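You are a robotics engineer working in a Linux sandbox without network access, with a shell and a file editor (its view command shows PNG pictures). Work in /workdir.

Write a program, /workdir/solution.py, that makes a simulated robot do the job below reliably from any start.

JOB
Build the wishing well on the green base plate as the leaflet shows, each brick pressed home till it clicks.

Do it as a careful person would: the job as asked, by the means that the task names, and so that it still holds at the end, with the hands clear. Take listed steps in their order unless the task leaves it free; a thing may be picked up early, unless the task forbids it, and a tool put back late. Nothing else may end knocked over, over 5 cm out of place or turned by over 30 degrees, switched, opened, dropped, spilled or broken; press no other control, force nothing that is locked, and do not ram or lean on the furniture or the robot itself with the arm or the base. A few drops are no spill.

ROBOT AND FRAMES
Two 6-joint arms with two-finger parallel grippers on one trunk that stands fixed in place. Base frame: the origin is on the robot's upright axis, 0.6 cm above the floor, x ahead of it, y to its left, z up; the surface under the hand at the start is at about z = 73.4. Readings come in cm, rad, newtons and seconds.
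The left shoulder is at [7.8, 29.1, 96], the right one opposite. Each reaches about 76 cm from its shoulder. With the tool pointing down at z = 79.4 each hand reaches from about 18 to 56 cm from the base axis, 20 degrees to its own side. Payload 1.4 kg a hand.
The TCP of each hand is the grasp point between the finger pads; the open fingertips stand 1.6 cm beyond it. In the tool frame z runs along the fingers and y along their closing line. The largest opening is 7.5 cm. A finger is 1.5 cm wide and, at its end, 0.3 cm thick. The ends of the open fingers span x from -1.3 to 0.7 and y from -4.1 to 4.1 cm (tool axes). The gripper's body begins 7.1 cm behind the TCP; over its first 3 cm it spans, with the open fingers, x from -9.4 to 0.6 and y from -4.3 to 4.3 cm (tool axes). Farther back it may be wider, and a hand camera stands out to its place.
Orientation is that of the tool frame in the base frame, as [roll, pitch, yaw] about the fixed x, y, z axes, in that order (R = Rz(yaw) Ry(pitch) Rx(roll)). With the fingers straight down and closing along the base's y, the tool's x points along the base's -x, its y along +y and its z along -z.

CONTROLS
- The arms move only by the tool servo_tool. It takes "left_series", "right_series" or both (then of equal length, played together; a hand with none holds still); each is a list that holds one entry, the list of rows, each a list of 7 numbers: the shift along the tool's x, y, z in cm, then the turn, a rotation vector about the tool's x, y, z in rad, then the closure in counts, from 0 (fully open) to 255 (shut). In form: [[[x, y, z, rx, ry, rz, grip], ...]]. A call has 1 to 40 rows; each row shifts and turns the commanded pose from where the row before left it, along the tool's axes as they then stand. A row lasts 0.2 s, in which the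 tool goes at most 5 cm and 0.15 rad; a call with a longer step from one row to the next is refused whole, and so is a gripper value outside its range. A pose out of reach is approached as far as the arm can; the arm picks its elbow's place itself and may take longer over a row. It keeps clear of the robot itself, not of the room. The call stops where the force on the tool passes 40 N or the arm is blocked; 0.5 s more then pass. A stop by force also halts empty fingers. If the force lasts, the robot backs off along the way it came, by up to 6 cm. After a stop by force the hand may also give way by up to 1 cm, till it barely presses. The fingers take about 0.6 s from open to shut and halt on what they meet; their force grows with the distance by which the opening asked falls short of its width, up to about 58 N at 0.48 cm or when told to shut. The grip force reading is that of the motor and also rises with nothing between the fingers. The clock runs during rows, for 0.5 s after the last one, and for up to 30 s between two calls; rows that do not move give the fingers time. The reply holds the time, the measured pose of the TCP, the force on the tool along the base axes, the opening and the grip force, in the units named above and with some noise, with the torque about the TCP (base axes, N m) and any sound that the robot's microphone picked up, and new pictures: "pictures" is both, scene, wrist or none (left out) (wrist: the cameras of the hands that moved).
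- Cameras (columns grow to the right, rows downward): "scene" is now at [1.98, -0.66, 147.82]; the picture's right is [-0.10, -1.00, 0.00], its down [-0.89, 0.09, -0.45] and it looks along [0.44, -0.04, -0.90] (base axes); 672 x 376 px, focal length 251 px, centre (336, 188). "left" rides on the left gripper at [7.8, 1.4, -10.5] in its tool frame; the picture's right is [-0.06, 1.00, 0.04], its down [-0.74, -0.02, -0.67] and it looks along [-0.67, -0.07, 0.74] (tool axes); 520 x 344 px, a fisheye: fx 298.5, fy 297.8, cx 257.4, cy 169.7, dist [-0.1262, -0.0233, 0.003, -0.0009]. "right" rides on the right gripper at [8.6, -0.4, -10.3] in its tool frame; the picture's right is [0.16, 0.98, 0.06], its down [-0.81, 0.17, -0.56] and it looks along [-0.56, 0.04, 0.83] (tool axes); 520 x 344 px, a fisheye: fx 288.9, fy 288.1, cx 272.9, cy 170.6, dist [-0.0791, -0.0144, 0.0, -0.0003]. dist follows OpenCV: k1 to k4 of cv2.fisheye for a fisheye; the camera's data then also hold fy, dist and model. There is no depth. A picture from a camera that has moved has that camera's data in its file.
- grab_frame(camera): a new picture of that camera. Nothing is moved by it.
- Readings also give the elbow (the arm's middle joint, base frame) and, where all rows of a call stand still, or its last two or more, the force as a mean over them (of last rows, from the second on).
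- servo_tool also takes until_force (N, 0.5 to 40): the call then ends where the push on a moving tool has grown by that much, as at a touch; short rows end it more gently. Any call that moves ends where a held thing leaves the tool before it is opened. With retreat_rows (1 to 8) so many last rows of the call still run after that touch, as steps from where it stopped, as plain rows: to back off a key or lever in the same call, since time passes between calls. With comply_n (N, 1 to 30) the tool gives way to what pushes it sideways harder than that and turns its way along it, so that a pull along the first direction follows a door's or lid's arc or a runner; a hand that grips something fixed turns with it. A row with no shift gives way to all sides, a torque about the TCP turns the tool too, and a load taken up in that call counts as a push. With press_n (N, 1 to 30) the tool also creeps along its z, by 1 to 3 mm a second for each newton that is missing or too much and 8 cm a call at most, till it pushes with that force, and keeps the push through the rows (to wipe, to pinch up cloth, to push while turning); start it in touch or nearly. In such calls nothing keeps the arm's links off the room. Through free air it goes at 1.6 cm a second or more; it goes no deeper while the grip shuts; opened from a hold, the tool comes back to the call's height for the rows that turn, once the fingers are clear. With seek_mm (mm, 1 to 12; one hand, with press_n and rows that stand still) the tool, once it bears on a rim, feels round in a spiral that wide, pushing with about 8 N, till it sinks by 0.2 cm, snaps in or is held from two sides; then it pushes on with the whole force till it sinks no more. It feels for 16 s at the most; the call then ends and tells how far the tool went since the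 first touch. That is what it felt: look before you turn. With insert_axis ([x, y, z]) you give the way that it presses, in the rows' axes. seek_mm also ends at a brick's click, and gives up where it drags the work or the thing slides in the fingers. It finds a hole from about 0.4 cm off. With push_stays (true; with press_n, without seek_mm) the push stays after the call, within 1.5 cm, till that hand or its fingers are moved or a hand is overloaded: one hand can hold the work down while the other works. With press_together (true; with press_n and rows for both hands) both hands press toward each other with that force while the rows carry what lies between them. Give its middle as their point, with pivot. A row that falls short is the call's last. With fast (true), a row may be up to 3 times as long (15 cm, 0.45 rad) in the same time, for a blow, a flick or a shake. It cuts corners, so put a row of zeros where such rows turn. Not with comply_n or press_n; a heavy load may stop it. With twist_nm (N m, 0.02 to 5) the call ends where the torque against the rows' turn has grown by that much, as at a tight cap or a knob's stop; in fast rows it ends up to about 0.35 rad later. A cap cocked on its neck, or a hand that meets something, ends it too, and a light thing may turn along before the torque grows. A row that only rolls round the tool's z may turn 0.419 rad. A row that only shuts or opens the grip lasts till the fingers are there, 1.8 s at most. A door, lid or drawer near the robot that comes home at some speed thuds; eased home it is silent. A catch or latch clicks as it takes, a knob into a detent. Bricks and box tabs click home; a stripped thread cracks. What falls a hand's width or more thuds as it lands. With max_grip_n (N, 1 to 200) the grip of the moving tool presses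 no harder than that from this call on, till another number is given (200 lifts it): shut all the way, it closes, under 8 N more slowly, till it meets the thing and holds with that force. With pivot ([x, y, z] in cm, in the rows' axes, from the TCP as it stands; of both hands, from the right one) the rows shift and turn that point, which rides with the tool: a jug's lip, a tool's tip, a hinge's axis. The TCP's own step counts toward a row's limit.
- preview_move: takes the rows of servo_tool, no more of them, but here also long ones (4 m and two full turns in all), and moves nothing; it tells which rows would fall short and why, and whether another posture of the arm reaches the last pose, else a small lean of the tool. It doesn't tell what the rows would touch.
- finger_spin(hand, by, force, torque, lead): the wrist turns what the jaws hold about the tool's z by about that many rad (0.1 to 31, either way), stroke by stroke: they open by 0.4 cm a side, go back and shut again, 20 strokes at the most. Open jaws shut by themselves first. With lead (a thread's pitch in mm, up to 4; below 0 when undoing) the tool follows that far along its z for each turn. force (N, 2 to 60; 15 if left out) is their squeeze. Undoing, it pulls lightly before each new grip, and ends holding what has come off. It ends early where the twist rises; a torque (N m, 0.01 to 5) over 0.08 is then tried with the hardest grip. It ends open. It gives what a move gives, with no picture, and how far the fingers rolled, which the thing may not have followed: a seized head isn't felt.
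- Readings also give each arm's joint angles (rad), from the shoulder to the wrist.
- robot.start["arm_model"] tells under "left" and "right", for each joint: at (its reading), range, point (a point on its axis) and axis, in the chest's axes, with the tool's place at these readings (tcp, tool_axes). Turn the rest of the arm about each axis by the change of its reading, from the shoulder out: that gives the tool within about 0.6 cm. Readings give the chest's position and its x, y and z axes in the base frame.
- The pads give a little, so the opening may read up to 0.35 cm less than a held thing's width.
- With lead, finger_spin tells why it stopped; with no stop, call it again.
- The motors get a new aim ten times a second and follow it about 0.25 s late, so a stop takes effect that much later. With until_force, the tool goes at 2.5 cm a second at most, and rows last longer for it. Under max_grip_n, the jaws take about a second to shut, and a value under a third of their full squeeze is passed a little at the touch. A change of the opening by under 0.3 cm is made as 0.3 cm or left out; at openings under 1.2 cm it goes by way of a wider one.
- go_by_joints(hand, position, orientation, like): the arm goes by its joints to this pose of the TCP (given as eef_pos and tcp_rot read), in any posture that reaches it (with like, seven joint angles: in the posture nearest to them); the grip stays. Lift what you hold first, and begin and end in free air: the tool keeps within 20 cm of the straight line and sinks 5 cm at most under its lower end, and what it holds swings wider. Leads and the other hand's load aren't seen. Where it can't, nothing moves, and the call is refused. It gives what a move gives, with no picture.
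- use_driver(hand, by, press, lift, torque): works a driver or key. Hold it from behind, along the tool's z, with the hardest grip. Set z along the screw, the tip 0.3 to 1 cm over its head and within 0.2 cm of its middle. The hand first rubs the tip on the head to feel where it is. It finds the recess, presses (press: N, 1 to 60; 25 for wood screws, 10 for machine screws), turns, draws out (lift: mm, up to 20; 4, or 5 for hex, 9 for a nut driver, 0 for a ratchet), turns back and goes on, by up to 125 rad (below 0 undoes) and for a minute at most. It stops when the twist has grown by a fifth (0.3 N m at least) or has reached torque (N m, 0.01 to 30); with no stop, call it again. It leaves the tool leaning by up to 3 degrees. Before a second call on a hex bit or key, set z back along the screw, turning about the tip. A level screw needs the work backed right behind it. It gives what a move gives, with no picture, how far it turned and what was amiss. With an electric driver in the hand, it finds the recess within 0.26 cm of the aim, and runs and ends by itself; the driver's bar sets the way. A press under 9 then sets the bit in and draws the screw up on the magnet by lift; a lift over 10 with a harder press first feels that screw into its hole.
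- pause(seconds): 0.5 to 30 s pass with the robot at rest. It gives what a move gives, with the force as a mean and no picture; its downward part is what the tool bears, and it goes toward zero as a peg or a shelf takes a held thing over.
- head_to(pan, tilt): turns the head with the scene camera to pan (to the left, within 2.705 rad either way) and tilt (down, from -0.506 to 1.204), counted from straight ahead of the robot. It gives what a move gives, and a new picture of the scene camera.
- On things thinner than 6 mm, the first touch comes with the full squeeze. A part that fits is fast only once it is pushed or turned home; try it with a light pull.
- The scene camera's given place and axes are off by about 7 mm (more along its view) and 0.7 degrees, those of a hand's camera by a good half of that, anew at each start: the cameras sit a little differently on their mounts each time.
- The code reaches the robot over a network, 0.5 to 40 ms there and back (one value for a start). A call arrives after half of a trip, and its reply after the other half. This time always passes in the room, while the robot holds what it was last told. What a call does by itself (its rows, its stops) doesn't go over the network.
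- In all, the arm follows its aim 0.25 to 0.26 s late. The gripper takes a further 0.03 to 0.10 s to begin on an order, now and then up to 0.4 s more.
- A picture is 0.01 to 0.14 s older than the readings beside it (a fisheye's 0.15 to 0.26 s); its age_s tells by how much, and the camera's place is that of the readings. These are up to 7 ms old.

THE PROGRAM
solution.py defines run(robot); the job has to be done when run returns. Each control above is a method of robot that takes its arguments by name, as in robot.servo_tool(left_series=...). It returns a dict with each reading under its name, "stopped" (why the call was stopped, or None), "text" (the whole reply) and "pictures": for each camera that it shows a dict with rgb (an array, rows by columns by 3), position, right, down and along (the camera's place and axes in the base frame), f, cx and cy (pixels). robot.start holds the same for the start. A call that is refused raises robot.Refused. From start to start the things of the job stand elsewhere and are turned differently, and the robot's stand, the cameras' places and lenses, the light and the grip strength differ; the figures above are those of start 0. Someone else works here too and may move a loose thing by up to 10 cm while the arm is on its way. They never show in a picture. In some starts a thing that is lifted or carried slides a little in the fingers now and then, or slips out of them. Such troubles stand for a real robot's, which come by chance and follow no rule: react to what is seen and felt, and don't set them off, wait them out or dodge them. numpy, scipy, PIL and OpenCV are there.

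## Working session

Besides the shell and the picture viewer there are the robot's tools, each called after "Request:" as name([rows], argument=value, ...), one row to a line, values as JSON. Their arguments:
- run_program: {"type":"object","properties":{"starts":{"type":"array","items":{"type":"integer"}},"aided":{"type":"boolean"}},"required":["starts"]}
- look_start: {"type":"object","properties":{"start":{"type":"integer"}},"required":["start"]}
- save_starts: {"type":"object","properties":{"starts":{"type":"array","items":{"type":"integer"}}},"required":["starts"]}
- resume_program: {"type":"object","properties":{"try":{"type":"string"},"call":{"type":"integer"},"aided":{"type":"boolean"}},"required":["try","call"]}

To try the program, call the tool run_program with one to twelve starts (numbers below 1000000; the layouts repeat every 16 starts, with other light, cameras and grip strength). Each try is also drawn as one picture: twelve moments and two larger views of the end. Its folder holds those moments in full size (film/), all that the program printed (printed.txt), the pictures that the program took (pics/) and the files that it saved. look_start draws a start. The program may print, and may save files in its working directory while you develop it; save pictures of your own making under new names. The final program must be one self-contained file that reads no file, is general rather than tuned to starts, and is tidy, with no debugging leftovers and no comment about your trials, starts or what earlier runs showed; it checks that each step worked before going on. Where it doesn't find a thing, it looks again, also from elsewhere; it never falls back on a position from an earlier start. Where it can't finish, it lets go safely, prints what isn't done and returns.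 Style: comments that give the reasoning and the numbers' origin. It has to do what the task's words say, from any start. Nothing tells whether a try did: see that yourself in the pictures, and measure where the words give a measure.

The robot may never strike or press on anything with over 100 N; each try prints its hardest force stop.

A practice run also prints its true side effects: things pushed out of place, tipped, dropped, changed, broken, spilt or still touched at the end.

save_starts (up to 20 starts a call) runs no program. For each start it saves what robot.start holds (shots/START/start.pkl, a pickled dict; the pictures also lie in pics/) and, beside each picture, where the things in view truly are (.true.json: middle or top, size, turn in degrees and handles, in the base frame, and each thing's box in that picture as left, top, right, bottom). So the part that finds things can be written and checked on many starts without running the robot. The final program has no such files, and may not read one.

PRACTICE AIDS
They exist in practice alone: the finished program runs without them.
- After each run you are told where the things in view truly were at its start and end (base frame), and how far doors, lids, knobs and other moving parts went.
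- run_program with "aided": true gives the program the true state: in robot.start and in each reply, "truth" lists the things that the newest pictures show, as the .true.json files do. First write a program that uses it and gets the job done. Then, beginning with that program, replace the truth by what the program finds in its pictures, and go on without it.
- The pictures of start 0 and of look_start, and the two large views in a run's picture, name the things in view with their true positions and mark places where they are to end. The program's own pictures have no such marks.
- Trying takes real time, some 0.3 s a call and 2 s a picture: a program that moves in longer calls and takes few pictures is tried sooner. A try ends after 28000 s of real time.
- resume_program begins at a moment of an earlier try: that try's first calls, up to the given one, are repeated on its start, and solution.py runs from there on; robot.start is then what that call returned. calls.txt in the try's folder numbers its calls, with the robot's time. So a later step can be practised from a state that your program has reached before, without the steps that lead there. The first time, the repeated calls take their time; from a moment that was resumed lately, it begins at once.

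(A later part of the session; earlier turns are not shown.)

```bash
cd /workdir && cat src/pb_build.py
```

```text
# --------------------------------------------------------------------------------------
# Building
# --------------------------------------------------------------------------------------

BEARING_DOWN = 3.0  # N; enough to find the studs, and little enough to slide on them
# Pressing forces (N). The arm bends under load and cocks a brick that it holds, so the hardest
# presses are left to the fingertips, under which the brick is free to lie flat. Calls stop at 40.
PRESSES_HELD, PRESSES_FREE = (9, 16, 23), (13, 25, 36)


def clicked(arm):
    """A brick clicks as it goes home, and pops if it comes loose again."""
    return arm.sounds.count("click") > arm.sounds.count("pop")


class Builder:
    def __init__(self, robot):
        self.robot, self.site = robot, Site(robot)
        self.planner = Planner(self.site)
        self.to_do = list(LEAFLET)
        self.pending = None  # the move whose brick has touched its studs, but is not yet home
        self.presses = 0  # how often that brick has been pressed from above

    # ---- Finding and taking a brick ----

    def find(self, kind):
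        """The loose bricks of a kind. If none is known, it looks again, and from elsewhere."""
        site = self.site

        def known():
            return [brick for brick in site.stock if brick.kind is kind]

        hx, hy = site.tray.half
        for distance, count in ((28, 5), (22, 7)):
            places = sorted(product((-hx - 4, -4, hx - 6), np.linspace(-hy - 4, hy + 6, count)),
                            key=lambda p: norm(apply(site.tray.frame, [*p, 0]) - self.last_seen))
            site.sweep(places, distance, known)
        if not known():
            raise Trouble(f"no {kind.name} is to be seen")
        # The set has no spares, so any beyond those still needed are chance patterns.
        needed = sum(entry[1] is kind for entry in self.to_do)
        return sorted(known(), key=lambda brick: -brick.match)[:needed]

    def look_at(self, arm, brick, T):
        """Hovers over the pose T and looks whether the brick is still there, and what is by it."""
        self.last_seen = brick.middle
        self.site.travel(arm, raised(T, 5.5))
        found = self.site.scan(arm.look(), brick.middle)
        log("  hover", [(b.kind.name, round(b.match, 2), (b.middle - brick.middle).round(1)) for b in found])
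        for other in self.site.stock:
            if other.kind is brick.kind and norm(other.middle - brick.middle) < 3:
                return other
        raise Trouble(f"the {brick.kind.name} is not where it was")

    def refine(self, arm, brick, reach, height_spread):
        """Measures a loose brick's pose again from close by."""
        view = arm.look()
        T = inv(view.camera) @ match_near(view, brick.kind, brick.pose, reach)[1]
        T, _ = view.fit(alone(brick.kind), T, near_to(T, [1, 1, height_spread, 0.01, 0.01, 0.1]),
                        view.hand)
        match = view.search(alone(brick.kind), T, 0)[0]
        log("  refine", fmt(offset(brick.pose, view.camera @ T)), "%.2f" % match)
        if match < 0.75 * GOOD_MATCH * view.shows(brick.kind, T):
            self.site.stock.remove(brick)
            raise Trouble(f"the {brick.kind.name} has moved")
        brick.pose = view.camera @ T

    def straddle(self, arm, brick, grasp):
        """Lowers the open fingers round the brick, measuring it anew on the way."""
        hold = tip_corners(brick.pose @ grasp.T)[:, 2].min() - brick.bottom
        depth = brick.top - brick.bottom - hold
        self.site.travel(arm, raised(approach(brick, grasp), depth + 1))
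        self.refine(arm, brick, 2, 0.3)
        T = approach(brick, grasp)
        arm.settle(raised(T, depth + 0.3))
        # Pictures leave the height 2 mm open, so for a low hold the tips feel for the ground.
        feel = hold < 0.33
        touched = arm.sink(raised(T, -1.8 * feel))
        above = tip_corners(arm.pose)[:, 2].min() - brick.bottom
        log("  ground" if feel else "  down", "%.2f F %.1f" % (above, arm.support), touched)
        if touched and above > max(0.5, hold + 0.3):
            raise Trouble("the fingers came down on something")
        if feel:
            brick.pose = raised(brick.pose, max(above, -0.2))
        self.refine(arm, brick, 1.2, 0.02 if feel else 0.1)
        brick.pose = raised(brick.pose, 0.07 * feel)  # what the arm bends under that touch
        for _ in range(3):
            arm.settle(approach(brick, grasp))
            miss = (arm.pose - approach(brick, grasp))[:3, 3]
            if norm(miss[:2]) < 0.2 and abs(miss[2]) < (0.07 if feel else 0.12):
                break

    def pick(self, move, seats):
        """Takes the brick up. Returns the move as it is after a close look at the brick."""
        arm, site = move.grasp.arm, self.site
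        arm.gap = 6.0
        brick = self.look_at(arm, move.brick, approach(move.brick, move.grasp))
        move = self.planner.choose([brick], seats, arm)
        if move.brick is None:
            raise Trouble(f"the {brick.kind.name} needs another plan")
        grasp, kind, obstacles = move.grasp, brick.kind, site.obstacles(brick)
        log("  grasp", arm.name, grasp.tilt, grasp.skew, "cost %.1f" % move.cost, "seat" if move.spot is None else move.spot[:3, 3])
        self.planner.failures.append(approach(brick, grasp))
        # The room beside the brick is shared evenly between it and its neighbours.
        room = obstacles.gap(approach(brick, grasp), hand_balls(arm, 2 * PITCH))
        arm.gap = 2 * PITCH + np.clip(room, 0.7, 1.8) + abs(grasp.skew) / 30
        self.straddle(arm, brick, grasp)
        # Closing centres the brick between the fingers and squares it to them.
        slack = offset(arm.pose, approach(brick, grasp)) * [1, 0, 1, 0, 1, 0]
        arm.grip(0)
        log("  shut", fmt(slack), arm.opening)
        if not 2.8 < arm.opening < 3.3 + abs(grasp.skew) / 15:
            self.let_go(arm)
            raise Trouble(f"the fingers did not get hold of the {kind.name}")
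        site.stock.remove(brick)
        arm.load = Brick(kind, nudge(slack) @ inv(grasp.T))
        arm.move(raised(arm.pose, 3))
        self.see_load(arm, arm.look())
        self.planner.failures.pop()
        return move

    def see_load(self, arm, view, others=()):
        """Measures how the brick sits in the fingers; it may have slid or tipped."""
        kind, before = arm.load.kind, arm.load.pose
        if arm.opening < 2.7:
            raise Trouble(f"the {kind.name} has slipped from the fingers")
        pads, to_camera = shift(0, 0, TIP_Z - 0.5), inv(arm.mount)
        tries = []
        for angle in np.array([0, -7, 7, -15, 15, -25, 25]) * DEG:
            match, T = view.search(alone(kind), to_camera @ pads @ pose(rot_y(angle)) @ inv(pads) @ before, 0.9)
            tries.append((match - 0.3 * abs(angle), T))
        match, T = best(tries)
        slid = norm(offset(to_camera @ before, T)) > 0.18
        if not slid or match < view.search(alone(kind), to_camera @ before, 0)[0] + 0.03:
            slid, T = False, to_camera @ before

        def prior(T):
            step = offset(pads, arm.mount @ T @ inv(before) @ pads)
            return step / [0.3, 0.1, 0.4 if slid else 0.12, 0.02, 0.15 if slid else 0.015, 0.05]

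        T, _ = view.fit(alone(kind), T, prior, view.hand + list(others))
        arm.load.pose = arm.mount @ T
        self.note = "%s m%.2f%s" % (fmt(offset(pads, arm.load.pose @ inv(before) @ pads)), view.search(alone(kind), T, 0)[0], " SLID" * slid)
        if not others: log("  load", self.note)

    def let_go(self, arm):
        """Opens and lifts the hand. Fingers that jam between studs come free as they shut and
        open again a little higher."""
        arm.load, gap = None, arm.gap or np.clip(arm.opening + 1, LOOSE, WIDEST)
        for _ in range(4):
            arm.grip(gap)
            if arm.opening > 3.6:
                arm.move(raised(arm.pose, 4.5), pace=1.5)
                return
            log("   JAMMED", arm.opening)
            arm.settle(raised(arm.pose, 0.4), free=False)
            arm.grip(0)
        raise Trouble("the fingers do not open")

    def set_down(self, arm, spot):
        """Sets the brick down loose, at about that pose."""
        load, self.last_seen = arm.load, spot[:3, 3]
        T = spot @ inv(load.pose)
        self.site.travel(arm, raised(T, 2))
        arm.sink(raised(T, -2))
        arm.push(-0.5 * UP, tool_tip(arm.pose))
        self.site.stock.append(Brick(load.kind, levelled(arm.pose @ load.pose)))
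        log("  set down", fmt(offset(spot, arm.pose @ load.pose)))
        self.let_go(arm)

    def rake(self, brick):
        """Draws a brick along the ground, with the shut fingertips on its top."""
        arm, T, way = self.planner.rake(brick)
        arm.gap = 6.0
        seen = self.look_at(arm, brick, raised(T, -1))
        T = shift(*seen.middle - brick.middle) @ T
        arm.gap = 0
        arm.move(raised(T, 1.5))
        arm.sink(raised(T, -1.6))
        start = arm.pose
        for share in np.linspace(0, 1, int(norm(way) / 2) + 1):
            arm.push(-2.5 * UP, tool_tip(arm.pose), arm.angles(shift(*way * share) @ start))
        seen.pose = shift(*(arm.pose - start)[:2, 3], 0) @ seen.pose
        log("  raked", way, (start - T)[:3, 3], (arm.pose - start)[:3, 3])
        arm.move(raised(arm.pose, 3))

    # ---- Seating it ----

    def neighbours(self, seat):
        """(direction, height) of the bricks that a seat touches at its sides."""
        beside = []
        for other, T, _ in self.site.well:
            if abs((T - seat)[2, 3]) < 0.1 and norm((T - seat)[:2, 3]) < 2.9 * PITCH:
                corners = apply(inv(seat) @ T, other.corners)[:, :2]
                beside.append((np.sign(corners).mean(0), other.height))
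        return beside

    def measure(self, arm, seat):
        """The step from the seat to the held brick, both seen in one picture, and the line of
        sight to it, scaled to a height of 1."""
        site, view = self.site, arm.look()
        site.track(view, moved(inv(arm.mount) @ arm.load.pose, alone(arm.load.kind)))
        self.see_load(arm, view, moved(inv(view.camera) @ site.plate, site.well))
        miss = offset(site.plate @ seat, arm.pose @ arm.load.pose)
        sight = miss[:3] - (inv(site.plate @ seat) @ view.camera)[:3, 3]
        log("   miss", fmt(miss), "hand", self.note)
        return miss, sight / sight[2]

    def at_rest(self, seat, place, sight, lowest):
        """Where a brick most likely is that something bears over its seat.

        A picture tells a direction to half a millimetre and a distance three times worse. So
        the brick is put where on the line of sight it can rest: caught by the studs (down to
        the lowest height), on top of them, on a neighbour, or stuck between two."""
        beside, options = self.neighbours(seat), [(6, place)]
        for level in [*np.arange(STUD_H, lowest - 0.02, -0.03), *(height for _, height in beside)]:
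            spot = place + sight * (level - place[2])
            faults = [max(spot[:2] @ way, 0) for way, height in beside if height > level]
            faults.append(min((max(-spot[:2] @ way, 0) for way, height in beside if height == level),
                              default=0))
            faults.append(norm(spot[:2]) if level < STUD_H else 0.08)
            options.append((((level - place[2]) / 0.13) ** 2 + (norm(faults) / 0.05) ** 2, spot))
        return cheapest(options)[1]

    def slide(self, arm, seat, miss, stuck):
        """Slides the brick back by its miss, and a little more, while it bears on the studs.

        Friction makes the joints miss by a millimetre, and the studs allow half of that. But
        once they have caught the brick, the loose base plate just goes along with it. If it
        has been stuck, it goes farther, and along one row of studs and then the other."""
        goal, start = self.site.plate @ seat, arm.pose
        back = -miss[:2] * ((1, 1), (0, 1), (1, 0))[stuck]
        way = goal[:3, :2] @ back / (norm(back) + 1e-6)
        q = arm.angles(goal @ shift(*miss[:2] + back, miss[2]) @ inv(goal @ nudge(miss)) @ start)
        for sideways in (0.4, 0.8, 1.2, 1.7, 2.3, 3):
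            arm.push(sideways * way - BEARING_DOWN * UP, (start @ arm.load.pose)[:3, 3], q, pace=0.3)
            gone = ((arm.pose - start) @ arm.load.pose)[:3, 3]
            if gone @ way > norm(back) + 0.12 + 0.08 * stuck or gone[2] < -0.25:
                break
        log("   slide", stuck, sideways, (goal[:3, :3].T @ gone * 10).round(1))

    def press(self, arm, point, forces):
        """Presses down harder and harder till it clicks, and eases off again.

        A held brick is let go before the load is all gone: the unbending arm would prise it up."""
        start, heard = arm.pose, len(arm.sounds)
        for force in forces:
            arm.push(-force * UP, point, pace=0.9, still=1)
            if clicked(arm):
                break
        log("   press", force, arm.sounds[heard:], ((arm.pose - start)[:3, 3] * 10).round(1))
        arm.push(-0.3 * force * UP, point, pace=2.5)
        arm.gap = LOOSE if arm.load else 0
        arm.push(-UP, point, pace=1.5)

    def berth(self, seat):
        """A brick comes down this far from its seat, so as to miss the neighbours' edges."""
        return -0.3 * sum((way for way, _ in self.neighbours(seat)), np.zeros(2))

    def tool_over(self, arm, seat, height):
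        return self.site.plate @ seat @ shift(*self.berth(seat), height) @ inv(arm.load.pose)

    def bring_over(self, arm, seat):
        """Carries the brick to just over its seat, correcting by what the pictures show."""
        shoulder = max((height for _, height in self.neighbours(seat)), default=0)
        summit = max(kind.top + (T - seat)[2, 3] for kind, T, _ in self.site.well)
        for _ in range(3):
            self.site.travel(arm, self.tool_over(arm, seat, summit + 1.6))
            if norm(self.measure(arm, seat)[0][:2]) < 1.2:
                break
        for _ in range(5):
            arm.settle(self.tool_over(arm, seat, shoulder + 0.85))
            self.measure(arm, seat)
            left = offset(self.tool_over(arm, seat, 0) @ arm.load.pose, arm.pose @ arm.load.pose)
            if norm(left[:2]) < 0.35 and norm(left[3:]) < 2.5 * DEG:
                return
        raise Trouble(f"the {arm.load.kind.name} does not come to rest over its seat")

    def feel_for_studs(self, arm, seat):
        """Lowers the held brick, and slides it till the studs catch it."""
        kind, slid, stuck, place = arm.load.kind, False, 0, 9 * UP
        for _ in range(12):
            if place[2] > STUD_H + 0.01:
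                arm.sink(self.tool_over(arm, seat, 0))
            arm.push(-BEARING_DOWN * UP, (arm.pose @ arm.load.pose)[:3, 3])
            miss, sight = self.measure(arm, seat)
            before, place = place, self.at_rest(seat, miss[:3], sight, 0.26 if slid else 0.35)
            log("    rests", (place * 10).round(1))
            stuck = stuck + 1 if norm(place - before) < 0.07 else 0
            square = norm(place[:2]) < 0.15 and abs(miss[5]) < 0.04 / kind.half[0] ** 0.4
            if clicked(arm) or (place[2] < STUD_H - 0.01 and (square or stuck > 1)):
                return
            if norm(place[:2]) > 0.7 or norm(miss[3:5]) > 6 * DEG or stuck > 2:
                arm.move(raised(arm.pose, 1), self.tool_over(arm, seat, place[2] + 0.8))
                self.measure(arm, seat)
                place = 9 * UP
            else:  # from a neighbour's top it has to go to its berth first
                aside = self.berth(seat) * (place[2] > STUD_H + 0.2)
                self.slide(arm, seat, np.r_[place[:2] - aside, place[2], miss[3:]], stuck)
                slid = True
        raise Trouble(f"the {kind.name} does not find its studs")

    def put_on(self, move):
        """Seats the held brick, presses it and lets go."""
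        arm, self.pending = move.grasp.arm, None
        self.feel_for_studs(arm, move.seat)
        self.pending = move
        if arm.load.kind is not TILE:  # it is so low that the fingers would jam between the studs
            self.press(arm, (arm.pose @ arm.load.pose)[:3, 3], PRESSES_HELD)
        self.let_go(arm)

    def see_seat(self, arm, kind, seat):
        """The step from a seat to the brick that stands on it. None if there is none."""
        site, view = self.site, arm.look()
        site.track(view, moved(inv(view.camera) @ site.plate @ seat, alone(kind)))
        plate = inv(view.camera) @ site.plate
        others = view.hand + moved(plate, site.well)
        match, T = view.search(alone(kind), plate @ seat @ shift(0, 0, 0.15), 0.6)
        T, _ = view.fit(alone(kind), T, near_to(plate @ seat, [0.2, 0.2, 0.3, 0.05, 0.05, 0.05]), others)
        miss = offset(plate @ seat, T)
        sight = miss[:3] - inv(plate @ seat)[:3, 3]
        raw = miss[2]
        miss[:3] = self.at_rest(seat, miss[:3], sight / sight[2], 0)
        log("   check", fmt(miss), "rawz %.1f" % (raw * 10), "m%.2f" % match, arm.sounds)
        return miss if match > 0.25 and norm(miss[:2]) < 0.6 else None

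    def press_on_top(self, arm, point):
        """Presses on a point with the lower corner of the shut fingertips."""
        corners = tip_corners(arm.pose)
        share = np.clip(0.5 + (corners[0, 2] - corners[1, 2]) / 0.25, 0.1, 0.9)
        T = shift(*point - (1 - share) * corners[0] - share * corners[1]) @ arm.pose
        if arm.gap:
            arm.grip(0)
        arm.move(raised(T, 1.2))
        arm.sink(raised(T, -1.2))
        self.press(arm, apply(arm.pose @ inv(T), point), PRESSES_FREE)
        arm.move(raised(arm.pose, 2.5))

    def make_sure(self):
        """The pending brick has to look home and to have clicked.

        Till then it is pressed from above where it stands highest. A long one takes more force
        than the arm may give, so it goes down end by end. One that will not sink is seated anew."""
        site, move = self.site, self.pending
        grasp, seat, arm, kind = move.grasp, move.seat, move.grasp.arm, move.brick.kind
        rounds = 6 if kind.half[0] > 2 else 4
        for count in range(rounds + 1):
            above = raised(site.plate @ seat @ grasp.T, 4.5)
            if norm((arm.pose - above)[:3, 3]) > 2.5:
                site.travel(arm, above)
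            miss = self.see_seat(arm, kind, seat)
            if miss is None:
                self.pending = None
                raise Trouble(f"the {kind.name} is not on its seat")
            # Clicks at the same moment are heard as one, so after pops the last sound decides.
            heard = clicked(arm) or (arm.sounds[-1:] == ["click"] and self.presses > 1)
            if norm(miss[:2]) < 0.2 and miss[2] < 0.2 and (heard or self.presses > 11):
                if not heard:
                    print(f"The {kind.name} sits flush, but no click was heard.")
                site.well.append((kind, seat, len(site.well)))
                self.to_do = [entry for entry in self.to_do if norm((entry[2] - seat)[:3, 3]) > 0.1]
                self.pending, site.vouched = None, False
                return
            if norm(miss[:2]) > 0.15 or miss[2] > (0.5 if count < rounds / 2 else 0.25):
                break
            if count == rounds:
                raise Trouble(f"the {kind.name} does not click")
            spot = np.clip(np.array([-miss[4], miss[3]]) / (3 * DEG), -0.55, 0.55)
            if kind.half[0] > 2:
                spot[0] = 3.0 * (-1) ** count
            elif kind is SLOPE:
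                spot[0] = -0.45
            self.press_on_top(arm, apply(site.plate @ seat, [*spot, miss[2] + kind.top]))
            self.presses += 1
        log("  REGRASP")
        T, arm.gap = levelled(site.plate @ seat @ nudge(miss)) @ grasp.T, LOOSE
        arm.move(raised(T, kind.top + 0.5))
        arm.sink(T)
        arm.grip(0)
        arm.load = Brick(kind, inv(grasp.T))
        self.put_on(move)

    # ---- The whole job ----

    def advance(self):
        """Makes one move toward the next brick of the leaflet."""
        if self.pending:
            self.make_sure()
            return
        step, kind, _ = self.to_do[0]
        seats = [seat for s, k, seat in self.to_do if (s, k) == (step, kind)]
        bricks = self.find(kind)
        move = self.planner.choose(bricks, seats)
        log("STEP", step, kind.name, "t=%.0f" % self.robot.last["time_s"], "cost %.1f" % move.cost, move.brick and move.brick.middle)
        if move.brick is None:
            self.rake(min(bricks, key=lambda brick: brick.middle[0]))
            return
        arm = move.grasp.arm
        move = self.pick(move, seats)
        if move.seat is None:
            self.set_down(arm, move.spot)
            return
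        self.bring_over(arm, move.seat)
        arm.sounds, self.presses = [], 0
        self.put_on(move)

    def recover(self):
        """Empties the hands, gently, and lifts them clear. A brick that has touched its studs is
        left there, since it may hold fast and would take the loose base plate along."""
        site = self.site
        for arm in site.working[:]:
            arm.regain_aim()
            if arm.load and self.pending:
                self.let_go(arm)
            elif arm.load:
                arm.grip(0)
                if arm.opening < 1.5:
                    arm.load, self.last_seen = None, tool_tip(arm.pose)
            if site.tray and tool_tip(arm.pose)[2] < site.plate[2, 3] + 16:
                arm.move(raised(arm.pose, 3.5))
            if site.lost:
                site.relocate(arm)
            if arm.load:
                ways = self.planner.set_downs(arm.load.kind, arm, inv(arm.load.pose), site.obstacles())
                self.set_down(arm, cheapest(ways)[1])

    def persist(self, action, done, tries):
        """Repeats an action till its purpose is served, putting things right after a mishap."""
        reasons, tidy = ["it took too many moves"], True
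        for _ in range(tries):
            try:
                if not tidy:
                    self.recover()
                tidy = True
                action()
                if done():
                    return
            except (Trouble, self.robot.Refused) as trouble:
                reasons.append(str(trouble))
                log("TROUBLE", trouble)
                tidy = False
                if reasons.count(str(trouble)) > 4:
                    break
        with suppress(Trouble, self.robot.Refused):
            self.recover()
        raise Trouble(reasons[-1])

    def take_stock(self):
        site = self.site
        hx, side = site.tray.half[0], site.working[0].side
        self.planner.face_plate()
        self.last_seen = site.plate[:3, 3]
        site.sweep([(x, y * side) for y in (28, 0, -28) for x in (1 - hx, hx - 9)[::1 if y else -1]],
                   29, lambda: False)
        log("stock", sorted(b.kind.name for b in site.stock))

    def build(self):
        try:
            self.persist(self.site.get_bearings, lambda: True, 4)
            self.persist(self.take_stock, lambda: True, 3)
            while self.to_do:
                left = len(self.to_do)
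                self.persist(self.advance, lambda: len(self.to_do) < left, 14)
            print("The wishing well is built.")
        except Trouble as trouble:
            print(f"Stopped, since {trouble}. Not built in:",
                  ", ".join(f"{kind.name} (step {step})" for step, kind, _ in self.to_do))
        for arm in self.site.working[:]:
            with suppress(Trouble):
                self.persist(lambda: self.site.park(arm), lambda: True, 3)


def run(robot):
    Builder(robot).build()
```

```bash
cd /workdir && cat src/rec.py src/dev.py mk.sh show.sh tmp/ed.py mkres.py; ls tmp runs
```

```text
# ---- development recorder (not part of the final program) ----
import pickle as _pk, time as _tm, traceback as _tb
np.set_printoptions(precision=2,suppress=True,linewidth=200)
_LOG=open('exp.txt','w'); _R=None
def log(*a): print('%3d'%(_R.n if _R else 0),*a,file=_LOG,flush=True)
def fmt(d): return '[%4.1f %4.1f %4.1f|%4.1f %4.1f %4.1f]'%(*d[:3]*10,*np.degrees(d[3:]))
class _Rec:
    def __init__(s, robot):
        s._r=robot; s.start=robot.start; s.Refused=robot.Refused; s.n=0; s.last=robot.start
        s.f=open('log.pkl','wb'); s.put('start',{},robot.start)
    def put(s,name,k,o):
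        o=dict(o); o['pictures']={c:{**p,'rgb':cv2.imencode('.png',np.asarray(p['rgb']))[1]} for c,p in (o.get('pictures') or {}).items()}
        _pk.dump((s.n,name,k,o),s.f); s.f.flush()
    def __getattr__(s,name):
        fn=getattr(s._r,name)
        def call(**k):
            o=fn(**k); s.n+=1; s.put(name,k,o); s.last=o
            x=[l for l in o['text'].split('\n') if l and not l.startswith(('left_','right_','chest','head','time_s','left joints','right joints','stops so'))]
            if x or o['stopped']: log('      !',o['stopped'] or '',' | '.join(x)[:300])
            return o
        return call
_ST=open('state.pkl','wb')
_look=Arm.look
def _look2(self):
    v=_look(self); S=globals().get('_S')
    if S: _pk.dump(dict(n=_R.n,arm=self.name,bias=self.bias,mount=self.mount,plate=S.plate,tray=S.tray and (S.tray.frame,S.tray.half),well=[(k.name,T) for k,T,_ in S.well],stock=[(b.kind.name,b.pose) for b in S.stock],load=self.load and (self.load.kind.name,self.load.pose)),_ST); _ST.flush()
    return v
Arm.look=_look2
_init=Site.__init__
def _init2(self,robot): globals()['_S']=self; _init(self,robot)
Site.__init__=_init2
import io as _io, base64 as _b64
_KINDS={k.name:k for k in globals().values() if isinstance(k,Kind)}
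class _P(_pk.Pickler):
    def persistent_id(s,o):
        if isinstance(o,Kind): return ('kind',o.name)
        if isinstance(o,_Rec): return ('robot',0)
        if isinstance(o,type) and globals().get(o.__name__) is o and o.__module__==__name__: return ('type',o.__name__)
        if isinstance(o,Lens): return ('lens',_pk.dumps({**o.__dict__,'tables':{}}))
class _U(_pk.Unpickler):
    def persistent_load(s,p):
        if p[0]=='lens':
            l=Lens.__new__(Lens); l.__dict__=_pk.loads(p[1]); return l
        return _KINDS[p[1]] if p[0]=='kind' else _R if p[0]=='robot' else globals()[p[1]]
_SN=open('snaps.pkl','wb')
_adv=Builder.advance
def _adv2(self):
    b=_io.BytesIO(); _P(b).dump(self); _pk.dump((_R.n,b.getvalue()),_SN); _SN.flush()
    if _R.n>_LIMIT: raise SystemExit
    S=self.site
    if len(S.well) in (4,11,16) and len(S.well) not in _DONE and not self.pending:
        _DONE.add(len(S.well)); true=S.plate; d=rot_z(len(S.well)+_R.n)@[8,0,0]
        v=S.gaze(S.working[0],true[:3,3]+d,33); S.plate=shift(*d)@true
        T,sure=S.see_well(v); S.plate=true; log('HOOK far %.2f'%sure,fmt(offset(true,T)))
    return _adv(self)
Builder.advance=_adv2
_RESUME=None; _LIMIT=1400; _DONE=set()
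_run=run
def run(robot):
    global _R,_S
    _R=_Rec(robot); t=_tm.time()
    with suppress(SystemExit):
      if _RESUME:
        _R.n=_RESUME[0]; B=_U(_io.BytesIO(_b64.b64decode(_RESUME[1]))).load(); _S=B.site
        Site.get_bearings=Builder.take_stock=lambda self: None
        B.build()
      else: _run(_R)
    log('END sim %.0f s cpu %.0f s real %.0f s'%(_R.last['time_s'],_tm.process_time(),_tm.time()-t))
import pickle, numpy as np, cv2, glob, sys
np.set_printoptions(precision=2,suppress=True,linewidth=200)
def load(run, decode=True):
    if isinstance(run,int) or str(run).isdigit(): run=glob.glob(f'/workdir/runs/{int(run):03d}_*')[0]
    f=open(run+'/log.pkl','rb'); L=[]
    while True:
        try: e=pickle.load(f)
        except Exception: break
        if decode:
            for p in e[3].get('pictures',{}).values(): p['rgb']=cv2.imdecode(p['rgb'],1)
        L.append(e)
    return L
def extra(o):
    return [l for l in o['text'].split('\n') if not l.startswith(('left_','right_','chest','head','time_s','left joints','right joints','stops so'))]
def mont(ims,cols,sc=1,out='/workdir/tmp/m.png'):
    h=max(i.shape[0] for i in ims);w=max(i.shape[1] for i in ims);rows=(len(ims)+cols-1)//cols
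    W=np.zeros((h*rows,w*cols,3),np.uint8)
    for k,i in enumerate(ims): W[h*(k//cols):h*(k//cols)+i.shape[0],w*(k%cols):w*(k%cols)+i.shape[1]]=i
    if sc!=1: W=cv2.resize(W,None,fx=sc,fy=sc,interpolation=cv2.INTER_CUBIC if sc>1 else cv2.INTER_AREA)
    cv2.imwrite(out,W[...,::-1])
import time
def use(*names):
    for n in names: exec(compile(open(glob.glob(f'/workdir/src/{n}_*.py')[0]).read(),glob.glob(f'/workdir/src/{n}_*.py')[0],'exec'),globals())
def tool(o,h): return pose(Rotation.from_euler('xyz',o[h+'_tcp_rot']).as_matrix(),o[h+'_eef_pos'])
def overlay(view,parts,crop=None,Z=3,size=None):
    """zoomed picture with thin model edges; rotated by 180 for hand cameras"""
    import copy
    if crop is None: lo,hi=view.window(parts[:1],1,15)
    else: lo,hi=np.array(crop[:2]),np.array(crop[2:])
    if size is not None:
        c=(lo+hi)//2; size=np.array(size); lo=np.clip(c-size//2,0,np.array(view.lens.size)-size); hi=lo+size
    L=copy.copy(view.lens); L.tables={}; L.focal=L.focal*Z; L.centre=(L.centre-lo+.5)*Z-.5; L.size=tuple((hi-lo)*Z)
    r,c=np.mgrid[:L.size[1],:L.size[0]]; L.tables[1]=(np.float32(L.rays(np.stack([c,r],-1))),None)
    im=cv2.resize(view.rgb[lo[1]:hi[1],lo[0]:hi[0]],None,fx=Z,fy=Z,interpolation=cv2.INTER_CUBIC)
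    if parts:
        lab=Drawing(L,1,(0,0,*L.size),parts).label
        e=np.zeros(lab.shape,bool); e[1:]|=lab[1:]!=lab[:-1]; e[:,1:]|=lab[:,1:]!=lab[:,:-1]
        im[e]=im[e]*.4+np.array([255,40,40])*.6
    return im[::-1,::-1].copy() if view.lens.size[0]<600 else im
def kind_of(name):
    for k,K in (('green',BASE),('tile',TILE),('grey two-by-six',LONG),('grey',GREY),('white',WHITE),('pink',PINK),('brown',BEAM),('sloped',SLOPE),('purple',PURPLE),('yellow',YELLOW)):
        if k in name: return K
def true_pose(t): return pose(rot_z(t['yaw']*DEG),[*t['centre'][:2],t['centre'][2]-kind_of(t['name']).top/2])
def scat(x,y,c=None,W=380,H=280,title=''):
    x=np.asarray(x,float);y=np.asarray(y,float)
    im=np.full((H,W,3),255,np.uint8); x0,x1,y0,y1=min(x.min(),0),max(x.max(),0),min(y.min(),0),max(y.max(),0)
    X=lambda v:int(20+(v-x0)/(x1-x0+1e-9)*(W-40)); Y=lambda v:int(H-20-(v-y0)/(y1-y0+1e-9)*(H-50))
    cv2.line(im,(X(0),0),(X(0),H),(200,200,200));cv2.line(im,(0,Y(0)),(W,Y(0)),(200,200,200))
    cols=[(220,0,0),(0,150,0),(0,0,230),(200,150,0),(160,0,200),(0,170,170),(0,0,0),(128,128,128)]
    for i in range(len(x)): cv2.circle(im,(X(x[i]),Y(y[i])),2,cols[int(c[i])%8] if c is not None else (0,0,0),-1)
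    cv2.putText(im,'%s x %.3g..%.3g y %.3g..%.3g'%(title,x0,x1,y0,y1),(4,14),0,.42,(0,0,0)); return im
def scenes():
    """(name, picture, truth) of scene pictures with parked arms, then of the starts"""
    import json; out=[]
    for run in sorted(glob.glob('/workdir/runs/007_*'))+['/workdir/runs/010_start%d'%s for s in(0,3,8)]:
        L=load(run,False); o=[o for n,c,k,o in L if c=='head_to'][0]; p=o['pictures']['scene']; p['rgb']=cv2.imdecode(p['rgb'],1)
        T=list(o['truth']); T+=[t for e in L for t in e[3].get('truth',[]) if 'yellow' in t['name']][:1]
        out.append((run[-7:],p,T))
    for s in range(16):
        out.append((str(s),pickle.load(open(f'/workdir/shots/{s}/start.pkl','rb'))['pictures']['scene'],json.load(open(f'/workdir/shots/{s}/pics/000_scene.true.json'))['things']))
    return out
def log(*a): print(*a)
def fmt(d): return '[%4.1f %4.1f %4.1f|%4.1f %4.1f %4.1f]'%(*d[:3]*10,*np.degrees(d[3:]))
def useall(): use(*sorted(f.split('/')[-1].split('_')[0] for f in glob.glob('/workdir/src/p*_*.py')))
def states(run):
    f=open(run+'/state.pkl','rb'); S={}
    while True:
        try: e=pickle.load(f)
        except Exception: return S
        S[e['n']]=e
_lens={}
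def mkview(o,st,key=None):
    h=st['arm']; p=dict(o['pictures'][h])
    if p['rgb'].ndim<3: p['rgb']=cv2.imdecode(p['rgb'],1)
    lens=_lens.setdefault((p['f'],p['cx']),None) or Lens(p); _lens[p['f'],p['cx']]=lens
    s=1 if h=='left' else -1; T=tool_pose(s,posture(s,tool(o,h))+st['bias'])
    return View(p,lens,T@st['mount'],moved(inv(st['mount']),finger_parts(o[h+'_opening'])+[(PALM,np.eye(4),'palm')]))
def mktray(st):
    t=Tray.__new__(Tray); t.frame,t.half=st['tray']; return t

def snap(run,n=0):
    import io
    K={k.name:k for k in globals().values() if isinstance(k,Kind)}
    class U(pickle.Unpickler):
        def persistent_load(s,p):
            if p[0]=='lens':
                l=Lens.__new__(Lens); l.__dict__=pickle.loads(p[1]); return l
            return K[p[1]] if p[0]=='kind' else None if p[0]=='robot' else globals()[p[1]]
    f=open('/workdir/runs/'+run+'/snaps.pkl','rb')
    while True:
        k,b=pickle.load(f)
        if k>=n: return U(io.BytesIO(b)).load()
cd /workdir; cat src/p[1-9a-z]_*.py src/rec.py > solution.py; python -c "
import ast;ast.parse(open('solution.py').read())"; python -m pyflakes solution.py 2>/dev/null | head
#!/bin/bash
# show.sh run from to
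grep -v "mount\|^ \[\|heard" /workdir/runs/$1/exp.txt | awk -v a=$2 -v b=$3 '$1>=a && $1<=b' | sed 's/ hand \[.*\] m/ m/; s/  */ /g; s/\[ /[/' | cut -c1-${4:-130}

def sub(f,*pairs):
    s=open(f'/workdir/src/{f}.py').read()
    for a,b in zip(pairs[::2],pairs[1::2]):
        assert s.count(a)==1,(f,a,s.count(a)); s=s.replace(a,b)
    open(f'/workdir/src/{f}.py','w').write(s)
def between(f,a,b,new):
    s=open(f'/workdir/src/{f}.py').read(); i=s.index(a); j=s.index(b,i) if b else len(s)
    open(f'/workdir/src/{f}.py','w').write(s[:i]+new+s[j:])
import sys,pickle,base64,os,glob
os.system('sh /workdir/mk.sh')
run=glob.glob('/workdir/runs/'+sys.argv[1])[0]; n=int(sys.argv[2]); f=open(run+'/snaps.pkl','rb'); S={}
while True:
    try: k,b=pickle.load(f); S[k]=b
    except EOFError: break
k=max(x for x in S if x<=n); print('resume at',k)
open('/workdir/solution.py','a').write('\n_RESUME=(%d,%r); _LIMIT=%d\n'%(k,base64.b64encode(S[k]),k+int(sys.argv[3]) if len(sys.argv)>3 else 1500))
runs:
002_start8
003_start8
004_start8
005_start8
006_start8
007_start19
007_start22
007_start27
007_start30
008_start27
008_start8
009_start0
009_start27
009_start8
010_start0
010_start27
010_start3
010_start8
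011_start8
012_start8
013_start0
013_start17
013_start20
013_start21
013_start23
013_start25
013_start46
014_start0
014_start11
015_start0
016_start0
017_start0
018_start0
019_start0
020_start0
020_start11
020_start12
020_start6
021_start0
021_start1
021_start11
021_start12
021_start14
021_start5
021_start6
021_start8
023_start10
023_start13
023_start15
023_start2
023_start3
023_start4
023_start7
023_start9
024_start10
024_start13
024_start15
024_start2
024_start3
024_start4
024_start7
024_start9

tmp:
a.py
bias.pkl
bias.py
br.py
c8.py
cal.pkl
col.py
col0.pkl
col1.pkl
det.pkl
det.py
det0.pkl
det3.pkl
e1.py
e2.py
e3.py
e4.py
e5.py
e6.py
ed.py
fing.py
fing2.py
fits.pkl
hov.py
j.py
lag.py
lag2.py
lag3.py
lag4.py
lag5.py
lb.py
list.py
m.png
m1.png
meet.py
mont.py
mt.py
o1
o2
old_survey.py
ov.py
pic.py
pl.py
plan.py
plan2.py
plobs.pkl
reach.py
sc0.png
sc1.png
sc2.png
sc3.png
scol.pkl
seam.py
shape.py
sl.py
src_021
stiff.py
stk.py
sv.py
t1.py
wellset.pkl
wellset.py
welltest.py
wt.py
wt0.pkl
wt1.pkl
wu.py
wu0.pkl
wu1.pkl
wu2.py
```

```bash
cd /workdir && sh show.sh 024_start9 30 80 150; echo ------; sh show.sh 024_start15 430 475 150; cat tmp/a.py tmp/stk.py tmp/plan2.py tmp/ov.py
```

```text
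 30 sweep [-12. 0.] 12
 33 sweep [-12. 28.] 13
 35 sweep [4. 28.] 15
 35 stock ['blue tile', 'brown 2x6 plate', 'grey 2x2 brick', 'grey 2x2 brick', 'grey 2x6 brick', 'grey 2x6 brick', 'pink round brick', 'pink round bri
 35 STEP 2 blue tile t=125 cost 5.7 [54. -21.67 74.67]
 38 hover [('blue tile', 0.93, array([-0.5, 0.1, 0.5])), ('grey 2x2 brick', 0.67, array([-1.3, -8.4, 1.3]))]
 38 grasp right 5 0 cost 5.6 seat
 40 refine [0.2 0.3 -0.5|-0.2 -0.4 -0.5] 0.90
 43 ground 0.26 F 3.1 True
 44 refine [-2.3 -0.6 -0.3| 0.0 1.6 0.3] 0.80
 47 shut [0.1 -0.0 -0.1| 0.0 -0.1 0.0] 3.04
 49 load [-0.6 -0.2 1.8| 0.3 0.5 0.0] m0.55
 51 miss [-1.4 -1.4 20.2|-1.4 0.2 -0.2] m0.54
 53 miss [-1.0 0.8 10.6|-0.3 -0.4 0.4] m0.55
 58 miss [-0.9 0.4 5.4|-1.1 -0.4 -0.8] m0.54
 58 rests [0.3 0.6 3.9]
 61 check [-2.4 2.2 -4.0|-0.4 4.3 0.8] rawz -4.0 m0.20 []
 61 TROUBLE the blue tile is not on its seat
 64 sweep [7. -20.] 14
 66 sweep [7. 1.] 15
 68 sweep [-4. -20.] 15
 70 sweep [-4. 1.] 15
 72 sweep [-17. -20.] 15
 74 sweep [-17. 1.] 15
 76 sweep [7. -42.] 15
 78 sweep [-4. -42.] 15
------
431 miss [-1.7 0.1 8.3|-0.1 0.2 0.0] m0.37
436 miss [-0.4 -0.5 2.7|-0.2 -0.4 0.2] m0.39
436 rests [-0.7 -0. 3.3]
439 press 23 [] [-1.5 0.2 -4.4]
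444 check [-1.2 -0.8 -10.8|-4.8 -3.5 -0.1] rawz -10.8 m0.32 []
455 press 36 [] [-5.6 0.9 -12.3]
460 check [1.1 -0.3 -3.4|-1.6 0.1 -0.1] rawz -3.4 m0.18 []
460 TROUBLE the pink round brick is not on its seat
463 sweep [8. 22.] 7
465 sweep [-4. 22.] 7
467 sweep [8. 1.] 7
469 sweep [-4. 1.] 7
471 sweep [-18. 22.] 7
473 sweep [8. 44.] 7
475 sweep [-18. 1.] 7
import sys; sys.path.insert(0,'src')
exec(open('src/dev.py').read()); useall()
run,a,b=sys.argv[1],int(sys.argv[2]),int(sys.argv[3]); names=sys.argv[4].split(',') if len(sys.argv)>4 else ['green']
L=load(glob.glob('runs/'+run)[0],False)
ims=[]
for n,c,k,o in L[a:b]:
    h='left' if 'left_series' in k or k.get('hand')=='left' else 'right'
    rows=k.get(h+'_series',[[]])[0]
    print(n,h[0],len(rows),rows[-1][-1] if rows else c,o[h+'_eef_pos'],np.degrees(o[h+'_tcp_rot']).round(1),o[h+'_opening'],o[h+'_contact_force'],o['time_s'],o.get('heard') or '',*['%s %s %s'%(t['name'][:5],t['centre'],t['yaw']) for t in o.get('truth',[]) if any(x in t['name'] for x in names)])
    if o['pictures'] and h in o['pictures']: ims.append(cv2.imdecode(o['pictures'][h]['rgb'],1)[::-1,::-1])
if ims: mont(ims,2)
exec(open('src/dev.py').read()); useall()
ims=[]
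for run in sys.argv[1:]:
    B=snap(run); S=B.site; L=load('runs/'+run,False)[:37]; ST=states('runs/'+run)
    tr={}
    for n,c,k,o in L:
        for t in o.get('truth',[]):
            tr[t['name'],round(t['centre'][0]),round(t['centre'][1])]=t
    pl=[t for t in tr.values() if 'green' in t['name']][0]; d=(np.array(pl['centre'])-S.plate[:3,3])[:2]
    used=set()
    for b in S.stock:
        k,t=min(tr.items(),key=lambda e:norm(np.array(e[1]['centre'][:2])-d-b.middle[:2])); e=norm(np.array(t['centre'][:2])-d-b.middle[:2])
        if kind_of(t['name']) is not b.kind or e>3:
            print(run,'phantom',b.kind.name,b.middle.round(),'m%.2f'%b.match,'near',t['name'],round(e,1))
            V=[(mkview(o,ST[n]),n) for n,c,k,o in L if n in ST and n>22]
            v,n=max(V,key=lambda e:e[0].search(alone(b.kind),inv(e[0].camera)@b.pose,0)[0] if e[0].shows(b.kind,inv(e[0].camera)@b.pose)>.5 else 0)
            T=inv(v.camera)@b.pose; print('   pic',n,np.array(colour_of(v,b.kind,T)))
            ims.append(overlay(v,moved(T,alone(b.kind)),size=(130,100)))
            lo,hi=v.window(moved(T,alone(b.kind)),1,15); ims.append(overlay(v,[],crop=(*lo,*hi),size=(130,100)))
        else: used.add(k)
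    print(run,'missed',[k for k in tr if k not in used and kind_of(k[0]) not in (None,BASE)])
mont(ims,4)
exec(open('src/dev.py').read()); useall()
log=lambda *a:print(*a,end=' ')
for run in sys.argv[1:]:
    t0=time.time(); B=snap(run); site=B.site
    pl=Planner(site); print(run,end=': '); pl.face_plate(); todo=list(LEAFLET)
    while todo:
        step,K,_=todo[0]; same=[e for e in todo if e[:2]==(step,K)]; bs=[b for b in site.stock if b.kind is K]; e=same[0]; txt=K.name.split()[0][:2]+':'
        for k in range(4 if bs else 0):
            try: m=pl.choose(bs,[e[2] for e in same])
            except Trouble: txt+='NOSEAT'; break
            if m.brick is None:
                try: a,Tt,way=pl.rake(bs[0])
                except Trouble: txt+='NONE'; site.stock.remove(bs[0]); break
                bs[0].pose=shift(*way)@bs[0].pose; txt+='RAKE%s%.0f%s>'%(a.name[0],np.degrees(np.arccos(-Tt[2,2])),way[:2].round()); continue
            txt+='%s%d%s'%(m.grasp.arm.name[0].upper(),m.grasp.tilt,'s%d'%m.grasp.skew if m.grasp.skew else '')
            if m.seat is not None: txt+='(%.0f)'%m.cost; site.stock.remove(m.brick); e=min(same,key=lambda e:norm(e[2][:3,3]-m.seat[:3,3])); break
            m.brick.pose=m.spot; txt+='>'
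        todo=[x for x in todo if x is not e]; site.well.append((K,e[2],len(site.well))); print(txt,end=' ')
    print('%.0fs'%(time.time()-t0))
import sys
exec(open('src/dev.py').read()); useall()
K={k.name:k for k in globals().values() if isinstance(k,Kind)}
ims=[]; cacheL={}
for spec in sys.argv[1:]:
    run,ns=spec.split(':'); run=glob.glob('runs/'+run)[0]
    L={e[0]:e for e in load(run,False)}; S=states(run); keys=sorted(S)
    for n in map(int,ns.split(',')):
        st=S[n]; nx=S[keys[min(keys.index(n)+1,len(keys)-1)]]
        v=mkview(L[n][3],st); C=inv(v.camera)
        parts=list(v.hand[:4])+[(K[k],C@nx['plate']@T,i) for i,(k,T) in enumerate(st['well'])]+[(K[k],C@T,100+i) for i,(k,T) in enumerate(st['stock']) if (C@T)[2,3]>5]
        if st['load'] and nx['load']: parts.append((K[nx['load'][0]],inv(st['mount'])@nx['load'][1],'l'))
        c=v.lens.project(apply(inv(st['mount']),[0.5,0,1.8])).astype(int); lo=np.clip(c-[100,90],0,[320,164])
        ims.append(overlay(v,parts,(*lo,*(lo+[200,180])),Z=2))
mont(ims,min(3,len(ims)))
```

```bash
cd /workdir && export OMP_NUM_THREADS=1 OPENBLAS_NUM_THREADS=1; python tmp/a.py 024_start9 53 62 tile,green | cut -c1-220; echo; python tmp/a.py 024_start15 431 445 pink,green | cut -c1-260; python tmp/ov.py 024_start9:53,58,61 024_start15:431,436,444
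```

```text
53 r 1 255 [41.38, -11.47, 78.64] [ 179.2    6.6 -163.5] 3.04 [0.1, 0.4, 0.4] 161.2  green [41.8, -11.8, 75.5] -79.0 blue  [41.7, -11.6, 76.9] -79.0
54 r 1 255 [41.43, -11.54, 78.13] [ 178.9    6.4 -163.9] 3.04 [-0.1, 0.3, 2.5] 162.2  green [41.8, -11.8, 75.5] -79.0 blue  [41.7, -11.6, 76.4] -79.0
55 r 1 255 [41.42, -11.54, 78.1] [ 178.9    6.3 -163.8] 3.04 [-0.2, 0.8, 2.0] 162.9  green [41.8, -11.8, 75.5] -79.0 blue  [41.7, -11.6, 76.4] -79.0
56 r 1 255 [41.4, -11.52, 78.07] [ 178.9    6.3 -164. ] 3.04 [0.1, -0.1, 7.1] 163.7  green [41.8, -11.8, 75.5] -79.0 blue  [41.7, -11.6, 76.4] -79.0
57 r 1 255 [41.4, -11.54, 78.11] [ 178.9    6.3 -163.9] 3.04 [-0.3, -0.7, 3.7] 164.4  green [41.8, -11.8, 75.5] -79.0 blue  [41.7, -11.7, 76.4] -79.0
58 r 1 255 [41.4, -11.55, 78.11] [ 178.9    6.3 -163.9] 3.04 [1.2, 1.3, 2.8] 165.1  green [41.8, -11.8, 75.5] -79.0 blue  [41.7, -11.7, 76.4] -79.0
59 r 1 112 [41.22, -11.64, 77.91] [ 178.9    6.2 -163.9] 4.25 [0.6, 0.1, 0.7] 166.3  green [41.8, -11.8, 75.5] -79.0 blue  [45.4, -12.5, 76.3] 139.0
60 r 4 112 [41.06, -11.69, 81.97] [ 178.9    5.9 -163.8] 4.25 [-1.6, -0.5, -1.0] 167.7  green [41.8, -11.8, 75.5] -79.0 blue  [45.4, -12.5, 76.3] 139.0
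61 r 1 112 [41.07, -11.68, 81.98] [ 178.9    5.9 -163.8] 4.25 [0.4, 0.0, -0.6] 168.4  green [41.8, -11.8, 75.5] -79.0 blue  [45.4, -12.5, 76.3] 139.0

431 l 1 255 [41.2, 3.34, 81.71] [-179.2   13.   145.1] 3.1 [0.6, 0.4, 0.6] 622.5  green [39.0, 3.5, 74.3] 101.0 pink  [35.9, 2.8, 79.4] 101.0 pink  [41.8, 4.2, 80.4] -168.0
432 l 1 255 [41.35, 3.45, 81.14] [-179.5   13.   145.2] 3.1 [-0.3, -0.1, 1.6] 623.6  green [39.0, 3.5, 74.3] 101.0 pink  [35.9, 2.8, 79.4] 101.0 pink  [41.9, 4.2, 79.9] -168.0
433 l 1 255 [41.3, 3.34, 81.15] [-179.4   13.   145. ] 3.1 [-0.7, 1.2, 1.7] 624.3  green [39.0, 3.5, 74.3] 101.0 pink  [35.9, 2.8, 79.4] 101.0 pink  [41.9, 4.2, 79.9] -169.0
434 l 1 255 [41.34, 3.35, 81.16] [-179.5   13.1  144.9] 3.1 [2.6, -1.9, 4.7] 625.0  green [39.0, 3.5, 74.3] 101.0 pink  [35.9, 2.8, 79.4] 101.0 pink  [41.9, 4.2, 79.9] -169.0
435 l 1 255 [41.35, 3.39, 81.14] [-179.3   13.   145.1] 3.1 [0.6, 0.0, 2.9] 625.8  green [39.0, 3.5, 74.3] 101.0 pink  [35.9, 2.8, 79.4] 101.0 pink  [41.9, 4.2, 79.9] -169.0
436 l 1 255 [41.34, 3.38, 81.13] [-179.5   13.   145. ] 3.1 [0.9, 0.9, 3.3] 626.5  green [39.0, 3.5, 74.3] 101.0 pink  [35.9, 2.8, 79.4] 101.0 pink  [41.9, 4.2, 79.9] -169.0
437 l 4 255 [41.29, 3.43, 80.99] [-179.4   12.8  145.1] 3.1 [-1.1, 0.2, 9.0] 628.1  green [39.0, 3.5, 74.3] 101.0 pink  [35.9, 2.8, 79.4] 101.0 pink  [41.9, 4.2, 79.9] -169.0
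438 l 4 255 [41.2, 3.36, 80.86] [-179.5   12.7  144.9] 3.1 [-1.0, -0.5, 13.6] 629.5  green [39.0, 3.5, 74.3] 101.0 pink  [35.9, 2.8, 79.4] 101.0 pink  [41.9, 4.2, 79.9] -169.0
439 l 4 255 [41.19, 3.4, 80.68] [-179.5   12.5  144.9] 3.1 [-2.1, 0.1, 21.4] 630.8  green [39.0, 3.5, 74.3] 101.0 pink  [35.9, 2.8, 79.4] 101.0 pink  [41.9, 4.1, 79.9] -169.0
440 l 3 255 [41.27, 3.37, 81.0] [-179.7   12.8  144.8] 3.1 [0.8, -0.3, 7.7] 632.0  green [39.0, 3.5, 74.3] 101.0 pink  [35.9, 2.8, 79.4] 101.0 pink  [41.9, 4.1, 79.9] -169.0
441 l 2 112 [41.27, 3.41, 81.04] [-179.6   12.9  144.8] 4.2 [0.2, 0.4, 0.3] 633.0  green [39.0, 3.5, 74.3] 101.0 pink  [35.9, 2.8, 79.4] 101.0 pink  [41.2, 4.6, 79.6] -160.0
442 l 1 112 [41.23, 3.37, 81.01] [-179.6   12.8  144.8] 4.2 [-0.2, 0.4, 0.2] 633.7  green [39.0, 3.5, 74.3] 101.0 pink  [35.9, 2.8, 79.4] 101.0 pink  [41.2, 4.6, 79.6] -160.0
443 l 4 112 [40.97, 3.47, 85.07] [-179.4   12.4  144.8] 4.2 [-0.7, 0.8, -1.1] 635.0  green [39.0, 3.5, 74.3] 101.0 pink  [35.9, 2.8, 79.4] 101.0 pink  [41.2, 4.6, 79.6] -160.0
444 l 1 112 [40.95, 3.46, 85.04] [-179.4   12.3  144.8] 4.2 [0.3, -0.3, -0.8] 635.7  green [39.0, 3.5, 74.3] 101.0 pink  [35.9, 2.8, 79.4] 101.0 pink  [41.2, 4.6, 79.6] -160.0
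```

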